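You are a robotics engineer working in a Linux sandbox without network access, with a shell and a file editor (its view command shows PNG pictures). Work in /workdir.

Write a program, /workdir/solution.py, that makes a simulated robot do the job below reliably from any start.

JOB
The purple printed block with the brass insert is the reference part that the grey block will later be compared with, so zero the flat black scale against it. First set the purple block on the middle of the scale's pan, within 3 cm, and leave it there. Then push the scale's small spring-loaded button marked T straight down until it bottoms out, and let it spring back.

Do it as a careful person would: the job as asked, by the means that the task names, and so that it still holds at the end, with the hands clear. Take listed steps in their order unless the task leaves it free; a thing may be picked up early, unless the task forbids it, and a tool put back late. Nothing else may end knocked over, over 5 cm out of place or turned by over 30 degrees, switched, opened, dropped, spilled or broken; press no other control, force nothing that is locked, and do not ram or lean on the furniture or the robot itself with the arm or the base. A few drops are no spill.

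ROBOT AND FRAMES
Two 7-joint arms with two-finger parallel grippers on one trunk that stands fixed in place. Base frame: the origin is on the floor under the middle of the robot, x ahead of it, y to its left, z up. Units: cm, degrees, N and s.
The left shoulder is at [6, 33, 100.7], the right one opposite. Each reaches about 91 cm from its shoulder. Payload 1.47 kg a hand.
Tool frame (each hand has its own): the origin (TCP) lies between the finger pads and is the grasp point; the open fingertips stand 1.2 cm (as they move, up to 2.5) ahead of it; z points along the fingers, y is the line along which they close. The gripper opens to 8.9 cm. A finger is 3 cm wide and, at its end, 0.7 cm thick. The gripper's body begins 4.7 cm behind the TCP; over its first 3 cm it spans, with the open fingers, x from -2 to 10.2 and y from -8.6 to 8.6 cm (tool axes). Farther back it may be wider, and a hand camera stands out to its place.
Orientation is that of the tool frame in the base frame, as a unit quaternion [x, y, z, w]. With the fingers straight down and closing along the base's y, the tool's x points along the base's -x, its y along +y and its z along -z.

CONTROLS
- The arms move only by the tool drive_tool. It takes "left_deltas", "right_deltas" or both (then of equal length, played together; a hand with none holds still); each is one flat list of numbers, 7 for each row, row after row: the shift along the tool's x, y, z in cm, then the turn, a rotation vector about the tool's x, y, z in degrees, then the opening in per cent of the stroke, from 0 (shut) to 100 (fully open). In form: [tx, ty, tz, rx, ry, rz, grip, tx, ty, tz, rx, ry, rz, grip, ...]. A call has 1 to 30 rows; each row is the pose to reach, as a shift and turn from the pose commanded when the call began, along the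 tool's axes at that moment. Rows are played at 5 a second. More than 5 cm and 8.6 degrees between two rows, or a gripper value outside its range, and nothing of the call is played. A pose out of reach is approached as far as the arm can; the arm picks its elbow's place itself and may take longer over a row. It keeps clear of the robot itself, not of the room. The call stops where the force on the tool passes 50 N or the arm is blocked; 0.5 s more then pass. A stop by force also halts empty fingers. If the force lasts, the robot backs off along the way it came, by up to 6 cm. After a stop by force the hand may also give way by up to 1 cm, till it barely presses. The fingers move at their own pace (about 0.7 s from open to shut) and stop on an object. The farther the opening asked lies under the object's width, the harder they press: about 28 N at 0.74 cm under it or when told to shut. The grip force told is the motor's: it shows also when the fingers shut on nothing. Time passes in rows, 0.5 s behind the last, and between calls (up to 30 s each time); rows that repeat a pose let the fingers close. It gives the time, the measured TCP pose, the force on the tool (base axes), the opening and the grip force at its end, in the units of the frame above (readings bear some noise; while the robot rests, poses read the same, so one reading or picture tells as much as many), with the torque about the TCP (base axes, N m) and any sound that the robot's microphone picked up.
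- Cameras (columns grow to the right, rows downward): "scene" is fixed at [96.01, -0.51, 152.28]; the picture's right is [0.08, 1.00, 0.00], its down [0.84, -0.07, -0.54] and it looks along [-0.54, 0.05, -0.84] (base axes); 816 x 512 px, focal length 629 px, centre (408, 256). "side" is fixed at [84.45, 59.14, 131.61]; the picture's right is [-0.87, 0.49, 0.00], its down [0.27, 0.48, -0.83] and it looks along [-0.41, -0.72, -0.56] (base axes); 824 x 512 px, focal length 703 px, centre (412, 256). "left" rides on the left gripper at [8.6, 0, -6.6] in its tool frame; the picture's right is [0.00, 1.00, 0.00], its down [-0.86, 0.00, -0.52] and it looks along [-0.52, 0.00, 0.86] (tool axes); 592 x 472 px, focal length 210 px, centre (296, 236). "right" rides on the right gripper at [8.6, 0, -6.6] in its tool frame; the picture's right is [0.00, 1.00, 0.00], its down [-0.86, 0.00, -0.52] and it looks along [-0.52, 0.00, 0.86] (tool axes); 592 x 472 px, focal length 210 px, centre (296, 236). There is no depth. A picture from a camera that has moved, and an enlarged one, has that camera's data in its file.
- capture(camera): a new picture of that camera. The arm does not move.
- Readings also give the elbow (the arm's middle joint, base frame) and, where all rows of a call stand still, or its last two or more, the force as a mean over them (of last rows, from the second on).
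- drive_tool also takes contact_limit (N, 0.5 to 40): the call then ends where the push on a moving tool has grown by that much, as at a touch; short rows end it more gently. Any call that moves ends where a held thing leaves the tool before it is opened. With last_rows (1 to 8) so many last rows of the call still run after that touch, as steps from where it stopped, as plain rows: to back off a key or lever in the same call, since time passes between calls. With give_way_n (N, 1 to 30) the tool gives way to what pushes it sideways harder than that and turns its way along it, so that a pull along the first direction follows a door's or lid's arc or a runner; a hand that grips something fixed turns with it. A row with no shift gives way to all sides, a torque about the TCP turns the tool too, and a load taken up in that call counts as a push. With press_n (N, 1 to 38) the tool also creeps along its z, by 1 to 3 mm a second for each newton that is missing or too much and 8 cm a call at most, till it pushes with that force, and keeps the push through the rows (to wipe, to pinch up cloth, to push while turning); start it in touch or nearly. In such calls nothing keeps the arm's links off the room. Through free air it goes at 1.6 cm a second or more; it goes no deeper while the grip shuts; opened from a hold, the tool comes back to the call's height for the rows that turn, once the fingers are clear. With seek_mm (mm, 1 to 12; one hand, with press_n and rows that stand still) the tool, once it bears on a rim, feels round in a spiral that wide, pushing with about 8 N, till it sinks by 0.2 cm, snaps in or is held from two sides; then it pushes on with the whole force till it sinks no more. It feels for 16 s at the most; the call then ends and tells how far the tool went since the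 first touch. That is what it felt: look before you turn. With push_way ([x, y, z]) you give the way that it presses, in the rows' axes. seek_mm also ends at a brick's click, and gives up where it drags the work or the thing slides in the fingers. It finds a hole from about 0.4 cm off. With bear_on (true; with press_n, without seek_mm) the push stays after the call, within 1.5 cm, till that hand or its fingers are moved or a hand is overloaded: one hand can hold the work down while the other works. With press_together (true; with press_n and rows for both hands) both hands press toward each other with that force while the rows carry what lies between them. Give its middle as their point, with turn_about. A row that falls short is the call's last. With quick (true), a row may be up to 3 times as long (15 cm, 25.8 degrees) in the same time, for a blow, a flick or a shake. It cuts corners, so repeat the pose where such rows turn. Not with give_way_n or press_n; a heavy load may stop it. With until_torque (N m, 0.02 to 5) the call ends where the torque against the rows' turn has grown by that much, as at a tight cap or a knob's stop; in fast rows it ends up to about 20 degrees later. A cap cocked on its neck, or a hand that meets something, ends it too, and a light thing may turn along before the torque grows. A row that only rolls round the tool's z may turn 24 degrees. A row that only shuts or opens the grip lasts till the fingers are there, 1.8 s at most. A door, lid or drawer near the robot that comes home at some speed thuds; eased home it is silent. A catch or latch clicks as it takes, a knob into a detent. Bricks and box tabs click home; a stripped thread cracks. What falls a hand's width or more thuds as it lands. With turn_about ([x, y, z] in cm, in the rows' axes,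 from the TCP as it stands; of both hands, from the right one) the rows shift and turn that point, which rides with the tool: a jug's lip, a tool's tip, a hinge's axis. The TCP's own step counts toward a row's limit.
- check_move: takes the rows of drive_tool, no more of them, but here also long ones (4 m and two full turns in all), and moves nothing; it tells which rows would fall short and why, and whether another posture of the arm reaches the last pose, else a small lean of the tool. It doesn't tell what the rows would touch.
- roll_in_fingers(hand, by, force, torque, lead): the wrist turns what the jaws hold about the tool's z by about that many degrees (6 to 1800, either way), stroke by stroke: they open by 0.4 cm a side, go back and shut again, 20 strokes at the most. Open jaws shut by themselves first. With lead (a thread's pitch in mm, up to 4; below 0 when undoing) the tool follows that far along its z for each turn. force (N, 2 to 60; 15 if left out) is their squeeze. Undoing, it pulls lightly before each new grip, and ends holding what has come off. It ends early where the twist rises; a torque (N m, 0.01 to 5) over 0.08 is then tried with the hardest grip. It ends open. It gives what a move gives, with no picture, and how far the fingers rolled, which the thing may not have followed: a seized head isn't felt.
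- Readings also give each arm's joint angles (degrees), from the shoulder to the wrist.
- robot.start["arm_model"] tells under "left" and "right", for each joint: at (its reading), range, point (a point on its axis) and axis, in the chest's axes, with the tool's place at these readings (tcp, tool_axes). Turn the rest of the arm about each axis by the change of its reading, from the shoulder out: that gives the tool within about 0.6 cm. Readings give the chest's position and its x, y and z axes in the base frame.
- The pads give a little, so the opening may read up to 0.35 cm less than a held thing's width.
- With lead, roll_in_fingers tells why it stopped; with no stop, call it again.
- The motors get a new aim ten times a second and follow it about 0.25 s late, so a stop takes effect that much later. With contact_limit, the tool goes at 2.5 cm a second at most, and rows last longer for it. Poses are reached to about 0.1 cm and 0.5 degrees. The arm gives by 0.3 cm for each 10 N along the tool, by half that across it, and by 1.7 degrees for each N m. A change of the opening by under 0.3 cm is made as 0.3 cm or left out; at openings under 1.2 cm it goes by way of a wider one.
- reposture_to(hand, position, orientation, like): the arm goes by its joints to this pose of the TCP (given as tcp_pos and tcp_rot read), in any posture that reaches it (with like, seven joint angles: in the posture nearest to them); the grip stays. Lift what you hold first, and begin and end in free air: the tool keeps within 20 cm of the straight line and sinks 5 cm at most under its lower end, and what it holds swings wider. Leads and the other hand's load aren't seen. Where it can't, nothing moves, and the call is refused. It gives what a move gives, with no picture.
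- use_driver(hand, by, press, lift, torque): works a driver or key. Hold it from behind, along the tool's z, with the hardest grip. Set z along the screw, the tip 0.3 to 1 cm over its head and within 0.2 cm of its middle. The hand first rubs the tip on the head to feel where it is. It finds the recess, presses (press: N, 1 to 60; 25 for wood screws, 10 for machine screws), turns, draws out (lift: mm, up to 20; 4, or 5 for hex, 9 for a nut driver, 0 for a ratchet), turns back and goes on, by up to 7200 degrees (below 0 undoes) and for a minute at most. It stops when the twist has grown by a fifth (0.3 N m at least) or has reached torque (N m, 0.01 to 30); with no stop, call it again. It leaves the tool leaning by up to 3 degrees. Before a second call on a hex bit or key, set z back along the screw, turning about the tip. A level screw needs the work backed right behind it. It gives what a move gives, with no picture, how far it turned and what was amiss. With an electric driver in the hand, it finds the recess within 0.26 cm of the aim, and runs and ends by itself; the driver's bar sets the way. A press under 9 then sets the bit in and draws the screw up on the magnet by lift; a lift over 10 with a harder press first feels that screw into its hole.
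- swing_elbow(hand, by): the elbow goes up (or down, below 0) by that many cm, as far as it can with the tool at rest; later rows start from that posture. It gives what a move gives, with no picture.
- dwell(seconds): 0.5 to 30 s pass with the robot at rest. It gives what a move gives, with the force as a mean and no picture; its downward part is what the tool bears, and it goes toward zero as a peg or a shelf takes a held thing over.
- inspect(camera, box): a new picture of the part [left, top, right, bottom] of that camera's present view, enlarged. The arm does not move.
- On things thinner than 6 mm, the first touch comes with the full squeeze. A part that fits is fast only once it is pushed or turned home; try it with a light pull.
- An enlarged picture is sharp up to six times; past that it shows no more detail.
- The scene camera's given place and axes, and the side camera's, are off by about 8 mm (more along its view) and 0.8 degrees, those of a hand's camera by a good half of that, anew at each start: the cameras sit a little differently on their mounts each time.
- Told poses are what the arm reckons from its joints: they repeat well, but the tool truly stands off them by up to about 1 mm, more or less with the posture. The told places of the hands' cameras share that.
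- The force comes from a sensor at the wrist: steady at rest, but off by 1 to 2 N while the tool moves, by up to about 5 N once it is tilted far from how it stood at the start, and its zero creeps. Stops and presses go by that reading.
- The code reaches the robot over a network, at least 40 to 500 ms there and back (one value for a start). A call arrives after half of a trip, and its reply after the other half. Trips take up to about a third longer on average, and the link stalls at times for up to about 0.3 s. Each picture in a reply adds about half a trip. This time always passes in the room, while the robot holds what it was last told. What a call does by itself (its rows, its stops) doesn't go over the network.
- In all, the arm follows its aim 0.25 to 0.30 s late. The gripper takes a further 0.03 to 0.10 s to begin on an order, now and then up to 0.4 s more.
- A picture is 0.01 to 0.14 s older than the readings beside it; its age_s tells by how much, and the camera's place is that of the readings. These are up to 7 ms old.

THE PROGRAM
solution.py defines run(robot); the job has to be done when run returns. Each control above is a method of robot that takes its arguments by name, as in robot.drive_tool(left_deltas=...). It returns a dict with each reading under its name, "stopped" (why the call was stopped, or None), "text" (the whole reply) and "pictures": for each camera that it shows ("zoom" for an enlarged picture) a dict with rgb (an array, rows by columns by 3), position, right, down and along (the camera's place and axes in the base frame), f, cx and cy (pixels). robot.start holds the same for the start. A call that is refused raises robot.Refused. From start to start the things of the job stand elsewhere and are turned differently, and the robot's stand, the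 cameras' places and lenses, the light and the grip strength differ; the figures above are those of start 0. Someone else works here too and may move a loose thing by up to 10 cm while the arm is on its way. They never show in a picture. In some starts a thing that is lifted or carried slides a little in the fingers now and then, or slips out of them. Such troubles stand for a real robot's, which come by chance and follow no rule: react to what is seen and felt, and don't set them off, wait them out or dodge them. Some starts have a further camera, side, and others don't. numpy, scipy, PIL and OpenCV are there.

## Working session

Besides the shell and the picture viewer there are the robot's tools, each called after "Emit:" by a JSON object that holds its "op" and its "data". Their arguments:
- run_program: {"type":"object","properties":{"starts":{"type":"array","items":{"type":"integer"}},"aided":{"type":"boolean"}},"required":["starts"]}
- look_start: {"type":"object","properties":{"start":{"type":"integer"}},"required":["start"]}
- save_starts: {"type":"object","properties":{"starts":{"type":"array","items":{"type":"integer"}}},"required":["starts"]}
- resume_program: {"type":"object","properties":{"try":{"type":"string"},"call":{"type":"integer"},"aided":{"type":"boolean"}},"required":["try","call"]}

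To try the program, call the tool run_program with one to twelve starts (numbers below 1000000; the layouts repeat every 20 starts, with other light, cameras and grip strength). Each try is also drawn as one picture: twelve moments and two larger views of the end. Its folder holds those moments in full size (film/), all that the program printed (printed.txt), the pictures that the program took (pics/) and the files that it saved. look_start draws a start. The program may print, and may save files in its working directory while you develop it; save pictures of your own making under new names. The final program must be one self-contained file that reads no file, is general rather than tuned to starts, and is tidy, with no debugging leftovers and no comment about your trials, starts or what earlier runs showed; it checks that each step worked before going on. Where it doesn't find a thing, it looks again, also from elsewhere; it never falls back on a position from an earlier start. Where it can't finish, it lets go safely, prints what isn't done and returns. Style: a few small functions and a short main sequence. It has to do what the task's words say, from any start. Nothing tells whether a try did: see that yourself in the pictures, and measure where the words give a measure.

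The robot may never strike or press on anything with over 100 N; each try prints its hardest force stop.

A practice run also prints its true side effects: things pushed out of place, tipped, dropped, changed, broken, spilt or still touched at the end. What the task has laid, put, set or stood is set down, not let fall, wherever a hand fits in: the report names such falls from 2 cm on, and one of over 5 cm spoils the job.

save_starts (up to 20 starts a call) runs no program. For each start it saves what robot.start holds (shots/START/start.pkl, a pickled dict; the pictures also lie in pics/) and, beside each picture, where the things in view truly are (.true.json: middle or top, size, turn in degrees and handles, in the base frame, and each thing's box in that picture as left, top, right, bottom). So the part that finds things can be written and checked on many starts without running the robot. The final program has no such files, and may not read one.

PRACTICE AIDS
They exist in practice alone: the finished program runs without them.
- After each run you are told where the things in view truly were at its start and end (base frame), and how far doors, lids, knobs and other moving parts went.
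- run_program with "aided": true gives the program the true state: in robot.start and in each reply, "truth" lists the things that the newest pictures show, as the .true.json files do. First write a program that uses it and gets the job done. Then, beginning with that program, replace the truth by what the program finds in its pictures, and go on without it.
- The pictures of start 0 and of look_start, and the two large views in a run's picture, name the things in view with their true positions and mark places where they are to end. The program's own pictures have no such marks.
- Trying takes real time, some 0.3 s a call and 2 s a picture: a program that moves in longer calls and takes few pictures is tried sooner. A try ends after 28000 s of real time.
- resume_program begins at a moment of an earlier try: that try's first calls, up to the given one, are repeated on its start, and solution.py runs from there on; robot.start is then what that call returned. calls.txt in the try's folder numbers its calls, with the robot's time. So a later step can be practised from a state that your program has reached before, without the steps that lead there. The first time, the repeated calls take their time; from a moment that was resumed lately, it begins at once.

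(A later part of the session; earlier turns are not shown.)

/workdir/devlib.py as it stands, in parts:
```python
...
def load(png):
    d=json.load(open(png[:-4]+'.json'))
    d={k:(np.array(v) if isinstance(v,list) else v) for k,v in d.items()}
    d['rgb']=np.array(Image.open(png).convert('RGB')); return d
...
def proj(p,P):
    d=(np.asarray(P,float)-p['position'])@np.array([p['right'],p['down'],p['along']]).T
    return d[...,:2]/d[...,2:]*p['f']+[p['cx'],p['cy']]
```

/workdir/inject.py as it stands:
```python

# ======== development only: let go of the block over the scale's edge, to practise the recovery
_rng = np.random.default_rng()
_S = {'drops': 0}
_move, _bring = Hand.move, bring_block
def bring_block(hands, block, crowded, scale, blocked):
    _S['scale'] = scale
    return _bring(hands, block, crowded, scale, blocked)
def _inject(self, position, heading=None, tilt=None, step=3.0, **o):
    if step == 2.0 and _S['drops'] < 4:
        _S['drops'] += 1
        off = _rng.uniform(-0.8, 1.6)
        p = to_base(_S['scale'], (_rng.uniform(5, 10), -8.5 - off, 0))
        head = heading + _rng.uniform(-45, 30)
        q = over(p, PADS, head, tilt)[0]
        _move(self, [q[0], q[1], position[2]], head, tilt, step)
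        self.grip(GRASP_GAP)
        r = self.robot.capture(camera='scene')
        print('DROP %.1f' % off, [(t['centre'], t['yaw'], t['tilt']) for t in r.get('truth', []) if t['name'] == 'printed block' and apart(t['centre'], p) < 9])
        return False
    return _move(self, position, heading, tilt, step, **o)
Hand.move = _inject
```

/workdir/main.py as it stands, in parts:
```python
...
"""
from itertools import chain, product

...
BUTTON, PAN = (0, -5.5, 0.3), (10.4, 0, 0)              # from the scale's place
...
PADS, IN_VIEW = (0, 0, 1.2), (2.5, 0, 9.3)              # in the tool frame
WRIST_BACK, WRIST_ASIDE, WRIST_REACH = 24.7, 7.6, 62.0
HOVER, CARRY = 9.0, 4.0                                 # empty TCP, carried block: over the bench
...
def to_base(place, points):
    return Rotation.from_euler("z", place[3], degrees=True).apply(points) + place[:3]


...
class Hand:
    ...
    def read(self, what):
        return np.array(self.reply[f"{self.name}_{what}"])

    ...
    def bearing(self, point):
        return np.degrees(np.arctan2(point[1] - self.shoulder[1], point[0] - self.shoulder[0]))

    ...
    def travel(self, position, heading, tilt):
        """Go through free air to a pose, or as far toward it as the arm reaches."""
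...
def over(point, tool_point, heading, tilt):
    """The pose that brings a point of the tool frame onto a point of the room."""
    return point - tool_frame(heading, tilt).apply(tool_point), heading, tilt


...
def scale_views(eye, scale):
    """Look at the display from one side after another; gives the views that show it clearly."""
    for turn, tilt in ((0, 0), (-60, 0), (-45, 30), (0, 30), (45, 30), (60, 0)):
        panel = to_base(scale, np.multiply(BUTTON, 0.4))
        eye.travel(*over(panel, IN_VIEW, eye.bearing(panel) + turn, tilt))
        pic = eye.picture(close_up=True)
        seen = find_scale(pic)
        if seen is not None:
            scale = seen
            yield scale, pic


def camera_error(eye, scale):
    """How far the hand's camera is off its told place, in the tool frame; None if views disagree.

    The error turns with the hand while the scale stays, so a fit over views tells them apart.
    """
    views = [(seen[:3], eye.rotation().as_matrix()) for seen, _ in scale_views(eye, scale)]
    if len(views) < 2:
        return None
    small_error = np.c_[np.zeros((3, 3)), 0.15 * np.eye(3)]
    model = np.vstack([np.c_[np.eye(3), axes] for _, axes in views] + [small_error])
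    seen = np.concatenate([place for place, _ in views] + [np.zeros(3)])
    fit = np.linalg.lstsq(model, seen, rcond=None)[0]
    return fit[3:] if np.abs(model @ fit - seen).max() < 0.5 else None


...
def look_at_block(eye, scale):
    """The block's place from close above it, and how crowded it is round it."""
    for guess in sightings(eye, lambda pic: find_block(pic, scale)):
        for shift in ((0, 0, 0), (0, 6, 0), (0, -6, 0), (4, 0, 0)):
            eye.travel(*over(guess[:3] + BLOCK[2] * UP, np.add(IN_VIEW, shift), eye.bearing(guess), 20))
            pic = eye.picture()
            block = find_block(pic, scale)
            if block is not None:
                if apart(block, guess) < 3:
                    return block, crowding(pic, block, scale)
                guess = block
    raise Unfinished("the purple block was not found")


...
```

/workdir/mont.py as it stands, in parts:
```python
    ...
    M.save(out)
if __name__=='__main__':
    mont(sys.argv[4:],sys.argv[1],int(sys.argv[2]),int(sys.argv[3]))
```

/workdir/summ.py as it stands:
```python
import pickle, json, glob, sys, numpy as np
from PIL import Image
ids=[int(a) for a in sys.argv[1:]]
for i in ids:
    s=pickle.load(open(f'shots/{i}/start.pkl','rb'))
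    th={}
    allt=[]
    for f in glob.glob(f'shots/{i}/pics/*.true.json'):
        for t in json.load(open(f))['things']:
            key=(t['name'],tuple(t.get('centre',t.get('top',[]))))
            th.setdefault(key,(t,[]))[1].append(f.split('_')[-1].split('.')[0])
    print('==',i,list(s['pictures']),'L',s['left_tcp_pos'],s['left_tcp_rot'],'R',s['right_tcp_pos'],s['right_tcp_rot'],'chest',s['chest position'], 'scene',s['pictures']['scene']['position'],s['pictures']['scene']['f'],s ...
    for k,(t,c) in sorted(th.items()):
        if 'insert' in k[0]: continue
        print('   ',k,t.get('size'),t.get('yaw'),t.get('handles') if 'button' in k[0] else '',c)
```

View /tmp/m.png

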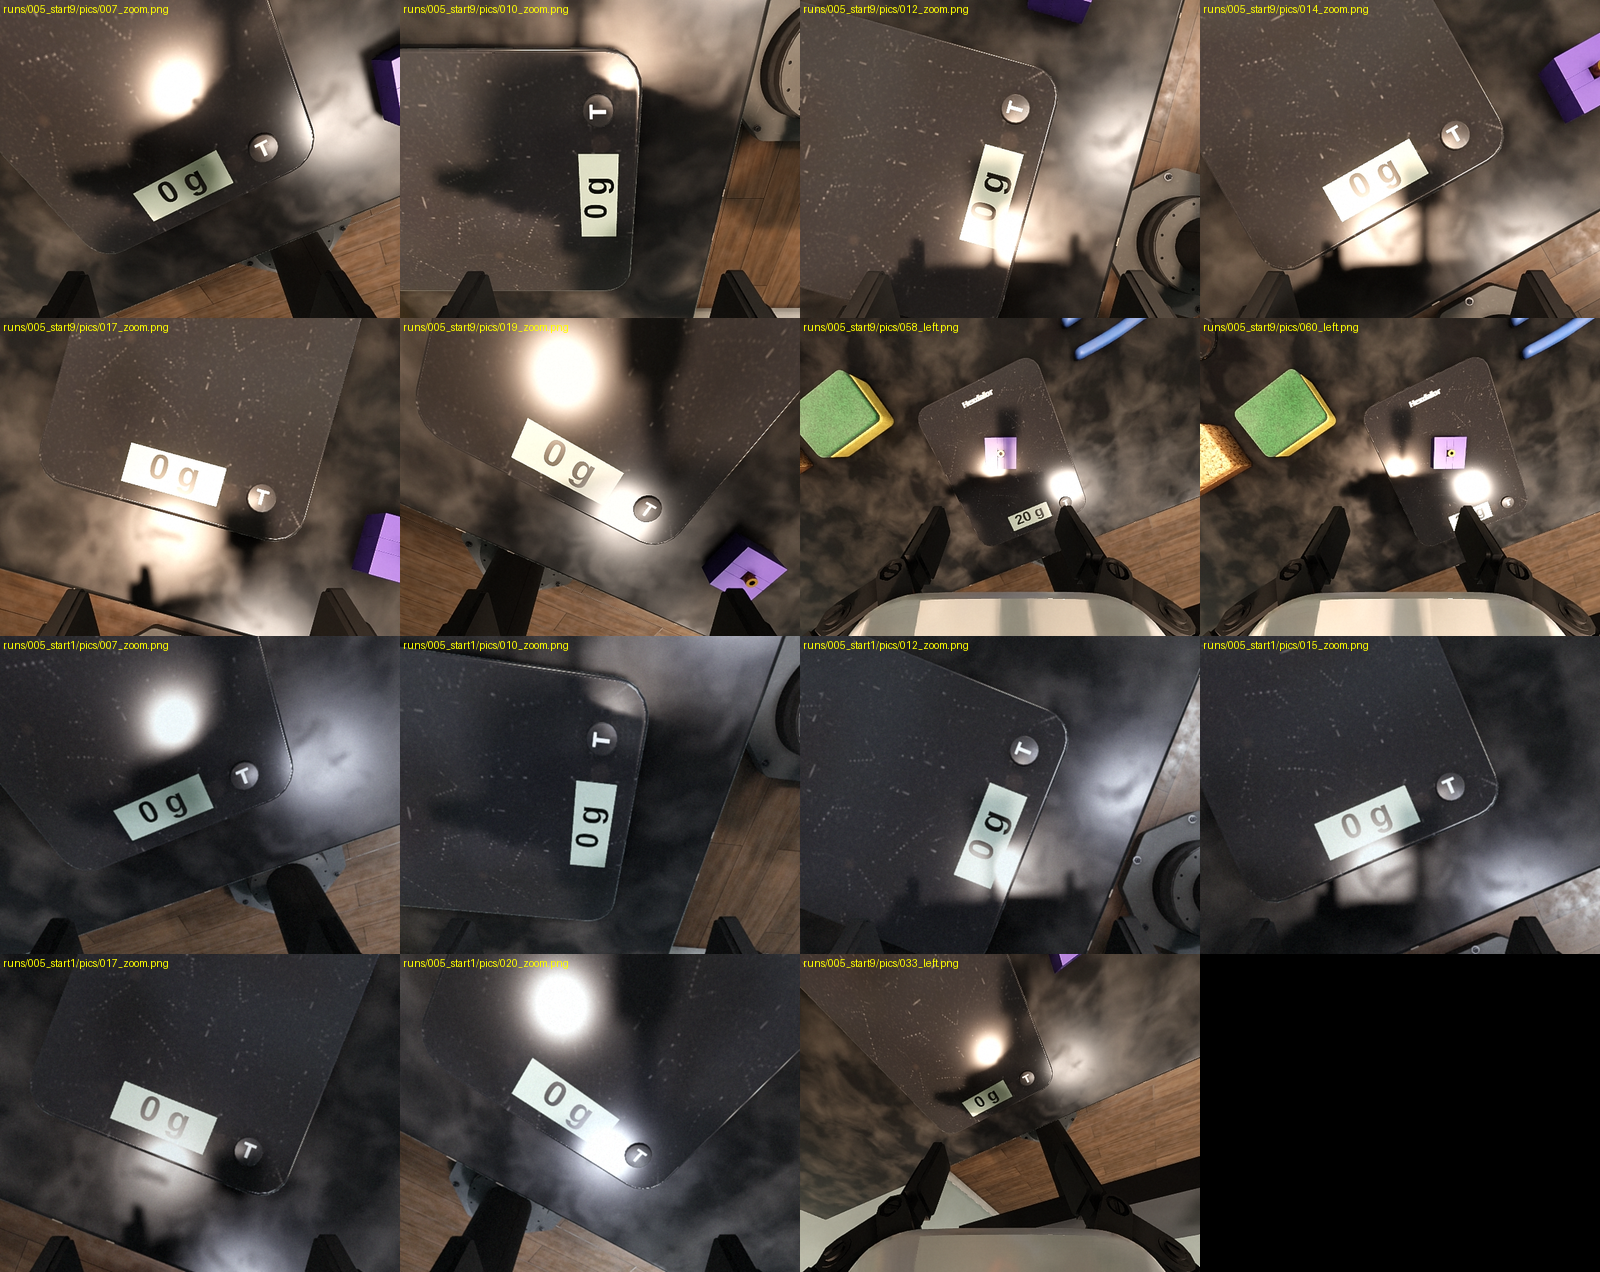

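```bash
cd /workdir && cp main.py main_v1.py && python3 - <<'E'
s=open('main.py').read()
s=s.replace("from itertools import chain, product","from itertools import chain, islice, product")
s=s.replace('''    """Look at the display from one side after another; gives the views that show it clearly."""
    for turn, tilt in ((0, 0), (-60, 0), (-45, 30), (0, 30), (45, 30), (60, 0)):
        panel = to_base(scale, np.multiply(BUTTON, 0.4))
        eye.travel(*over(panel, IN_VIEW, eye.bearing(panel) + turn, tilt))
''','''    """Look at the display from one side after another; gives the views that are free of glare."""
    for shift, (turn, tilt) in product(SHIFTS, ((0, 0), (-60, 0), (-45, 30), (30, 30), (45, 0))):
        panel = to_base(scale, np.multiply(BUTTON, 0.4))
        eye.travel(*over(panel, np.add(IN_VIEW, shift), eye.bearing(panel) + turn, tilt))
''')
s=s.replace("for seen, _ in scale_views(eye, scale)]","for seen, _ in islice(scale_views(eye, scale), 4)]")
s=s.replace("for shift in ((0, 0, 0), (0, 6, 0), (0, -6, 0), (4, 0, 0)):","for shift in SHIFTS:")
s=s.replace("WRIST_BACK, WRIST_ASIDE","SHIFTS = (0, 0, 0), (4, 0, 0), (0, 5, 0), (0, -5, 0)    # of the view, to get out of glare\nWRIST_BACK, WRIST_ASIDE",1)
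open('main.py','w').write(s)
E
cat main.py inject.py harness.py > solution.py; python3 -c "import solution"; cat devlib.py; python3 summ.py | head -30
```

```text
import json, glob, pickle, numpy as np, cv2
from PIL import Image
def load(png):
    d=json.load(open(png[:-4]+'.json'))
    d={k:(np.array(v) if isinstance(v,list) else v) for k,v in d.items()}
    d['rgb']=np.array(Image.open(png).convert('RGB')); return d
def truth(i):
    T=json.load(open(f'shots/{i}/pics/000_scene.true.json'))['things']
    sc=[t for t in T if t['name']=='kitchen scale'][0]['centre']
    bl=[t for t in T if t['name']=='printed block' and abs(t['centre'][0]-sc[0]+3)+abs(t['centre'][1]-sc[1]+35)>.3][0]
    return np.array(sc),np.array(bl['centre']),bl['yaw']
def proj(p,P):
    d=(np.asarray(P,float)-p['position'])@np.array([p['right'],p['down'],p['along']]).T
    return d[...,:2]/d[...,2:]*p['f']+[p['cx'],p['cy']]
```

Emit:
{"op": "run_program", "data": {"starts": [2,6], "aided": true}}

```text
start 2: the program ran to its end; ended at 139 s after 101 calls; force stops 0; side effects: printed block was let fall 3 cm into its place; picture: runs/006_start2/film.png
truly, at the start (base frame, cm): printed block middle [64.4, -12.8, 76.0], turned -138.0 degrees; kitchen scale pan top [74.8, 10.0, 76.8], turned -90.0 degrees; kitchen scale tare button middle [64.4, 4.5, 76.9], slid to -0.0 (shut 0.0, open 0.2); large brass insert middle [70.0, -25.0, 77.2], slid to 0.0 (shut 0.0, open 0.6); large brass insert middle [64.4, -12.8, 77.2], slid to 0.0 (shut 0.0, open 0.6); printed block middle [70.0, -25.0, 76.0], turned -90.0 degrees; glue stick middle [84.5, -39.0, 79.8], turned -90.0 degrees; filament end middle [84.9, -29.5, 75.2], turned -82.0 degrees; pliers middle [83.7, -12.2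, 75.8], turned -86.0 degrees; kitchen scale middle [73.0, 10.0, 75.9], turned -90.0 degrees; press handle middle [97.1, -12.0, 95.4], slid to -0.0 (shut 0.0, open 5.8)
truly, at the end (base frame, cm): printed block middle [71.4, -0.3, 76.9], turned -179.0 degrees; kitchen scale pan top [74.8, 10.0, 76.8], turned -90.0 degrees; kitchen scale tare button middle [64.4, 4.5, 76.9], slid to -0.0 (shut 0.0, open 0.2); 12 mm screw middle [66.7, -72.4, 75.2], turned 152.0 degrees; 16 mm screw middle [61.8, -76.8, 75.2], turned -67.0 degrees; 14 mm screw middle [64.6, -75.6, 75.2], turned 4.0 degrees; 11 mm screw middle [67.0, -75.0, 75.2], turned 127.0 degrees; 34 mm screw middle [69.2, -73.5, 75.2], turned 51.0 degrees; 35 mm screw middle [65.2, -77.4, 75.2], turned -19.0 degrees; brass standoff middle [60.5, -80.3, 75.2], turned -158.0 degrees; 34 mm screw middle [67.0, -76.3, 75.2], turned -4.0 degrees; 6 mm screw middle [73.4, -70.0, 75.2], turned -54.0 degrees; washer middle [70.8, -74.5, 75.0], turned -80.0 degrees; 18 mm screw middle [67.2, -78.5, 75.2], turned 24.0 degrees; 10 mm screw middle [71.9, -74.1, 75.2], turned -104.0 degrees; 21 mm screw middle [69.5, -77.0, 75.2], turned 90.0 degrees
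truly, parts that move: kitchen scale tare button slides from 0 (shut) to 2 (open) mm: -0 at the start, -0 to -0 on the way, -0 at the end; large brass insert slides from 0 (shut) to 6 (open) mm: 0 at the start, 0 to 0 on the way, 0 at the end; press handle slides from 0 (shut) to 58 (open) mm: -0 at the start, -0 to -0 on the way, -0 at the end; insert press switch turns from -12 (shut) to 12 (open) degrees: -12 at the start, -12 to -12 on the way, -12 at the end
    pick_up -> False
    pick_up -> True
DROP 0.4 [([74.5, -6.0, 76.7], 99.0, 157)]
    pick_up -> True
DROP -0.5 [([71.8, 2.7, 78.5], 125.0, 163)]
    pick_up -> True
DROP -0.5 [([71.4, -0.3, 76.9], -179.0, 90)]
Not done: placing the block, zeroing the scale (the purple block was not found).

start 6: the program ran to its end; ended at 217 s after 159 calls; force stops 0; side effects: none; picture: runs/006_start6/film.png
truly, at the start (base frame, cm): printed block middle [57.5, -0.5, 76.0], turned 15.0 degrees; kitchen scale pan top [64.8, 15.0, 76.8], turned -90.0 degrees; kitchen scale tare button middle [54.4, 9.5, 76.9], slid to -0.0 (shut 0.0, open 0.2); large brass insert middle [60.0, -20.0, 77.2], slid to 0.0 (shut 0.0, open 0.6); printed block middle [60.0, -20.0, 76.0], turned -90.0 degrees; large brass insert middle [57.5, -0.5, 77.2], slid to 0.0 (shut 0.0, open 0.6); glue stick middle [74.5, -34.0, 79.8], turned -90.0 degrees; kitchen scale middle [63.0, 15.0, 75.9], turned -90.0 degrees; filament end middle [74.9, -24.5, 75.2], turned -82.0 degrees; pliers middle [73.7, -7.2, 75.8], turned -86.0 degrees; press handle middle [87.1, -7.0, 95.4], slid to -0.0 (shut 0.0, open 5.8); sponge middle [77.0, 32.0, 76.6]; steel parts dish middle [85.0, -37.5, 76.6], turned -90.0 degrees; failed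 print middle [89.0, -21.2, 75.6], turned -115.0 degrees; iron's lead middle [91.9, -2.7, 97.2]; sanding block middle [77.0, 47.0, 76.5], turned -86.0 degrees
truly, at the end (base frame, cm): printed block middle [61.8, 2.2, 76.9], turned -83.0 degrees; kitchen scale pan top [64.8, 15.0, 76.8], turned -90.0 degrees; kitchen scale tare button middle [54.4, 9.5, 76.9], slid to -0.0 (shut 0.0, open 0.2); 34 mm screw middle [59.2, -68.5, 75.2], turned 51.0 degrees; 34 mm screw middle [57.0, -71.3, 75.2], turned -4.0 degrees; 35 mm screw middle [55.2, -72.4, 75.2], turned -19.0 degrees; washer middle [60.8, -69.5, 75.0], turned -80.0 degrees; brass standoff middle [50.5, -75.3, 75.2], turned -158.0 degrees; 21 mm screw middle [59.5, -72.0, 75.2], turned 90.0 degrees; 18 mm screw middle [57.2, -73.5, 75.2], turned 24.0 degrees; steel pin middle [65.9, -66.4, 75.1], turned -100.0 degrees; 21 mm screw middle [60.6, -72.8, 75.2], turned -137.0 degrees; steel pin middle [66.8, -66.6, 75.1], turned -76.0 degrees; steel drive gear middle [68.5, -64.4, 75.4], turned -60.0 degrees; steel pin middle [67.3, -66.1, 75.1], turned -70.0 degrees; screw gauge middle [56.0, -74.8, 75.1], turned -40.0 degrees
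truly, parts that move: kitchen scale tare button slides from 0 (shut) to 2 (open) mm: -0 at the start, -0 to -0 on the way, -0 at the end; large brass insert slides from 0 (shut) to 6 (open) mm: 0 at the start, 0 to 0 on the way, 0 at the end; press handle slides from 0 (shut) to 58 (open) mm: -0 at the start, -0 to -0 on the way, -0 at the end; label maker power button slides from 0 (shut) to 2 (open) mm: -0 at the start, -0 to -0 on the way, -0 at the end; label maker print button slides from 0 (shut) to 2 (open) mm: -0 at the start, -0 to -0 on the way, -0 at the end; insert press switch turns from -12 (shut) to 12 (open) degrees: -12 at the start, -12 to -12 on the way, -12 at the end
    pick_up -> False
    pick_up -> True
DROP -0.7 [([61.6, 6.7, 77.8], -54.0, 0)]
    pick_up -> True
DROP -0.1 [([61.5, 3.3, 76.0], -12.0, 0)]
    pick_up -> True
DROP -0.0 [([61.2, 3.1, 76.0], -4.0, 0)]
    pick_up -> True
DROP 0.2 [([61.8, 2.2, 76.9], -83.0, 90)]
Not done: placing the block, zeroing the scale (the purple block was not found).
```

```bash
cd /workdir && grep -n "DROP\|find_block\|plan_tr\|TRUTH printed" runs/006_start2/log.txt | cut -c1-150 | head -70; ls runs/006_start2/pics | grep left.png | tr '\n' ' '; echo; ls runs/006_start6/pics | grep left.png | tr '\n' ' '
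```

```text
1:      TRUTH printed block [64.4, -12.8, 76.0] -138.0 0
3:      TRUTH printed block [70.0, -25.0, 76.0] -90.0 0
23:    find_block -> None
24:    find_block -> [ 64.26 -13.16  75.12  44.51]
26:    find_block -> [ 64.45 -12.9   75.12  43.59]
28:    plan_transfer -> (left, ([ 64.16 -12.6   77.24], -46.41, 20), ([74.47 10.06 79.04], -18.51, 20))
30:      TRUTH printed block [59.6, -7.4, 76.0] -137.0 0
31:      TRUTH printed block [59.3, -7.0, 76.0] -137.0 0
32:    find_block -> [59.29 -7.03 75.12 42.94]
39:    find_block -> [59.23 -7.16 75.1  41.68]
41:    find_block -> [59.31 -7.09 75.1  44.45]
43:    plan_transfer -> (left, ([59.16 -6.94 77.29], -45.55, 10), ([74.65 10.01 79.09], -18.51, 10))
45:    find_block -> [59.27 -7.04 75.1  43.16]
50:      TRUTH printed block [59.3, -7.0, 76.0] -136.0 0
53:      TRUTH printed block [59.2, -7.0, 80.0] -136.0 0
55:      TRUTH printed block [71.3, 1.0, 80.0] -83.0 0
57:      TRUTH printed block [74.5, -6.0, 76.7] 99.0 157
58:DROP 0.4 [([74.5, -6.0, 76.7], 99.0, 157)]
64:    find_block -> None
65:    find_block -> [74.09 -6.26 75.1  10.27]
67:    find_block -> [74.49 -6.09 75.1   7.99]
69:    plan_transfer -> (right, ([73.9  -6.17 77.14], 7.99, 30), ([74.33  9.6  78.94], 31.94, 30))
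74:    find_block -> [75.05 -6.49 75.1  11.19]
79:      TRUTH printed block [74.4, -6.0, 76.7] 98.0 159
82:      TRUTH printed block [74.4, -6.1, 80.7] 98.0 159
84:      TRUTH printed block [71.9, 2.0, 80.7] 123.0 158
86:      TRUTH printed block [71.8, 2.7, 78.5] 125.0 163
87:DROP -0.5 [([71.8, 2.7, 78.5], 125.0, 163)]
90:      TRUTH printed block [71.9, 2.7, 78.5] 125.0 164
97:    find_block -> [71.77  2.8  76.89 36.28]
99:    find_block -> [71.9   2.74 76.89 32.53]
101:    plan_transfer -> (left, ([71.79  2.91 79.07], -57.47, 10), ([74.65 10.01 79.07], -18.50, 10))
103:    find_block -> [71.77  2.8  76.89 33.34]
108:      TRUTH printed block [72.0, 2.6, 78.6] 124.0 167
111:      TRUTH printed block [72.0, 2.6, 80.8] 123.0 167
113:      TRUTH printed block [71.8, 1.9, 80.8] 173.0 167
115:      TRUTH printed block [71.4, -0.3, 76.9] -179.0 90
116:DROP -0.5 [([71.4, -0.3, 76.9], -179.0, 90)]
122:    find_block -> None
123:    find_block -> None
124:    find_block -> None
125:    find_block -> None
127:    find_block -> None
129:    find_block -> None
134:    find_block -> None
136:    find_block -> None
000_left.png 001_left.png 020_left.png 023_left.png 025_left.png 031_left.png 033_left.png 036_left.png 051_left.png 054_left.png 080_left.png 083_left.png 085_left.png 100_left.png 105_left.png 107_left.png 
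000_left.png 001_left.png 020_left.png 022_left.png 025_left.png 036_left.png 038_left.png 041_left.png 056_left.png 059_left.png 061_left.png 077_left.png 081_left.png 084_left.png 099_left.png 102_left.png 104_left.png 120_left.png 123_left.png 125_left.png 127_left.png 129_left.png 134_left.png 136_left.png 138_left.png 140_left.png 143_left.png 145_left.png 147_left.png 149_left.png 151_left.png 154_left.png 156_left.png 158_left.png 160_left.png 162_left.png 177_left.png 179_left.png 181_left.png 183_left.png 
```

```bash
cd /workdir && cat > crop.py <<'E'
import sys, numpy as np, cv2
from devlib import *
from PIL import Image, ImageDraw
def crops(items,out,cols=6,half=45,size=260):
    rows=(len(items)+cols-1)//cols
    M=Image.new('RGB',(cols*size,rows*size))
    for k,(f,P) in enumerate(items):
        p=load(f); u,v=proj(p,P)
        d=np.linalg.norm(np.array(P)-p['position']); h=int(4*p['f']/d)
        im=Image.fromarray(p['rgb']).crop((int(u-h),int(v-h),int(u+h),int(v+h))).resize((size,size),Image.LANCZOS)
        ImageDraw.Draw(im).text((2,2),f[5:].replace('/pics',''),fill=(255,255,0))
        M.paste(im,((k%cols)*size,(k//cols)*size))
    M.save(out)
if __name__=='__main__':
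    a='runs/006_start2/pics/'; b='runs/006_start6/pics/'
    crops([(a+'033_left.png',(59.3,-7,76)),(a+'036_left.png',(59.3,-7,76)),(a+'051_left.png',(74.5,-6,76.7)),(a+'054_left.png',(74.5,-6,76.7)),(a+'080_left.png',(71.9,2.7,78.5)),(a+'083_left.png',(71.9,2.7,78.5)),(a+'085_left.png',(71.9,2.7,78.5)),(a+'100_left.png',(71.4,-.3,76.9)),(a+'105_left.png',(71.4,-.3,76.9)),(b+'120_left.png',(61.8,2.2,76.9)),(b+'123_left.png',(61.8,2.2,76.9)),(b+'125_left.png',(61.8,2.2,76.9))],'/tmp/m.png')
E
python3 crop.py
```

```text
(no output)
```

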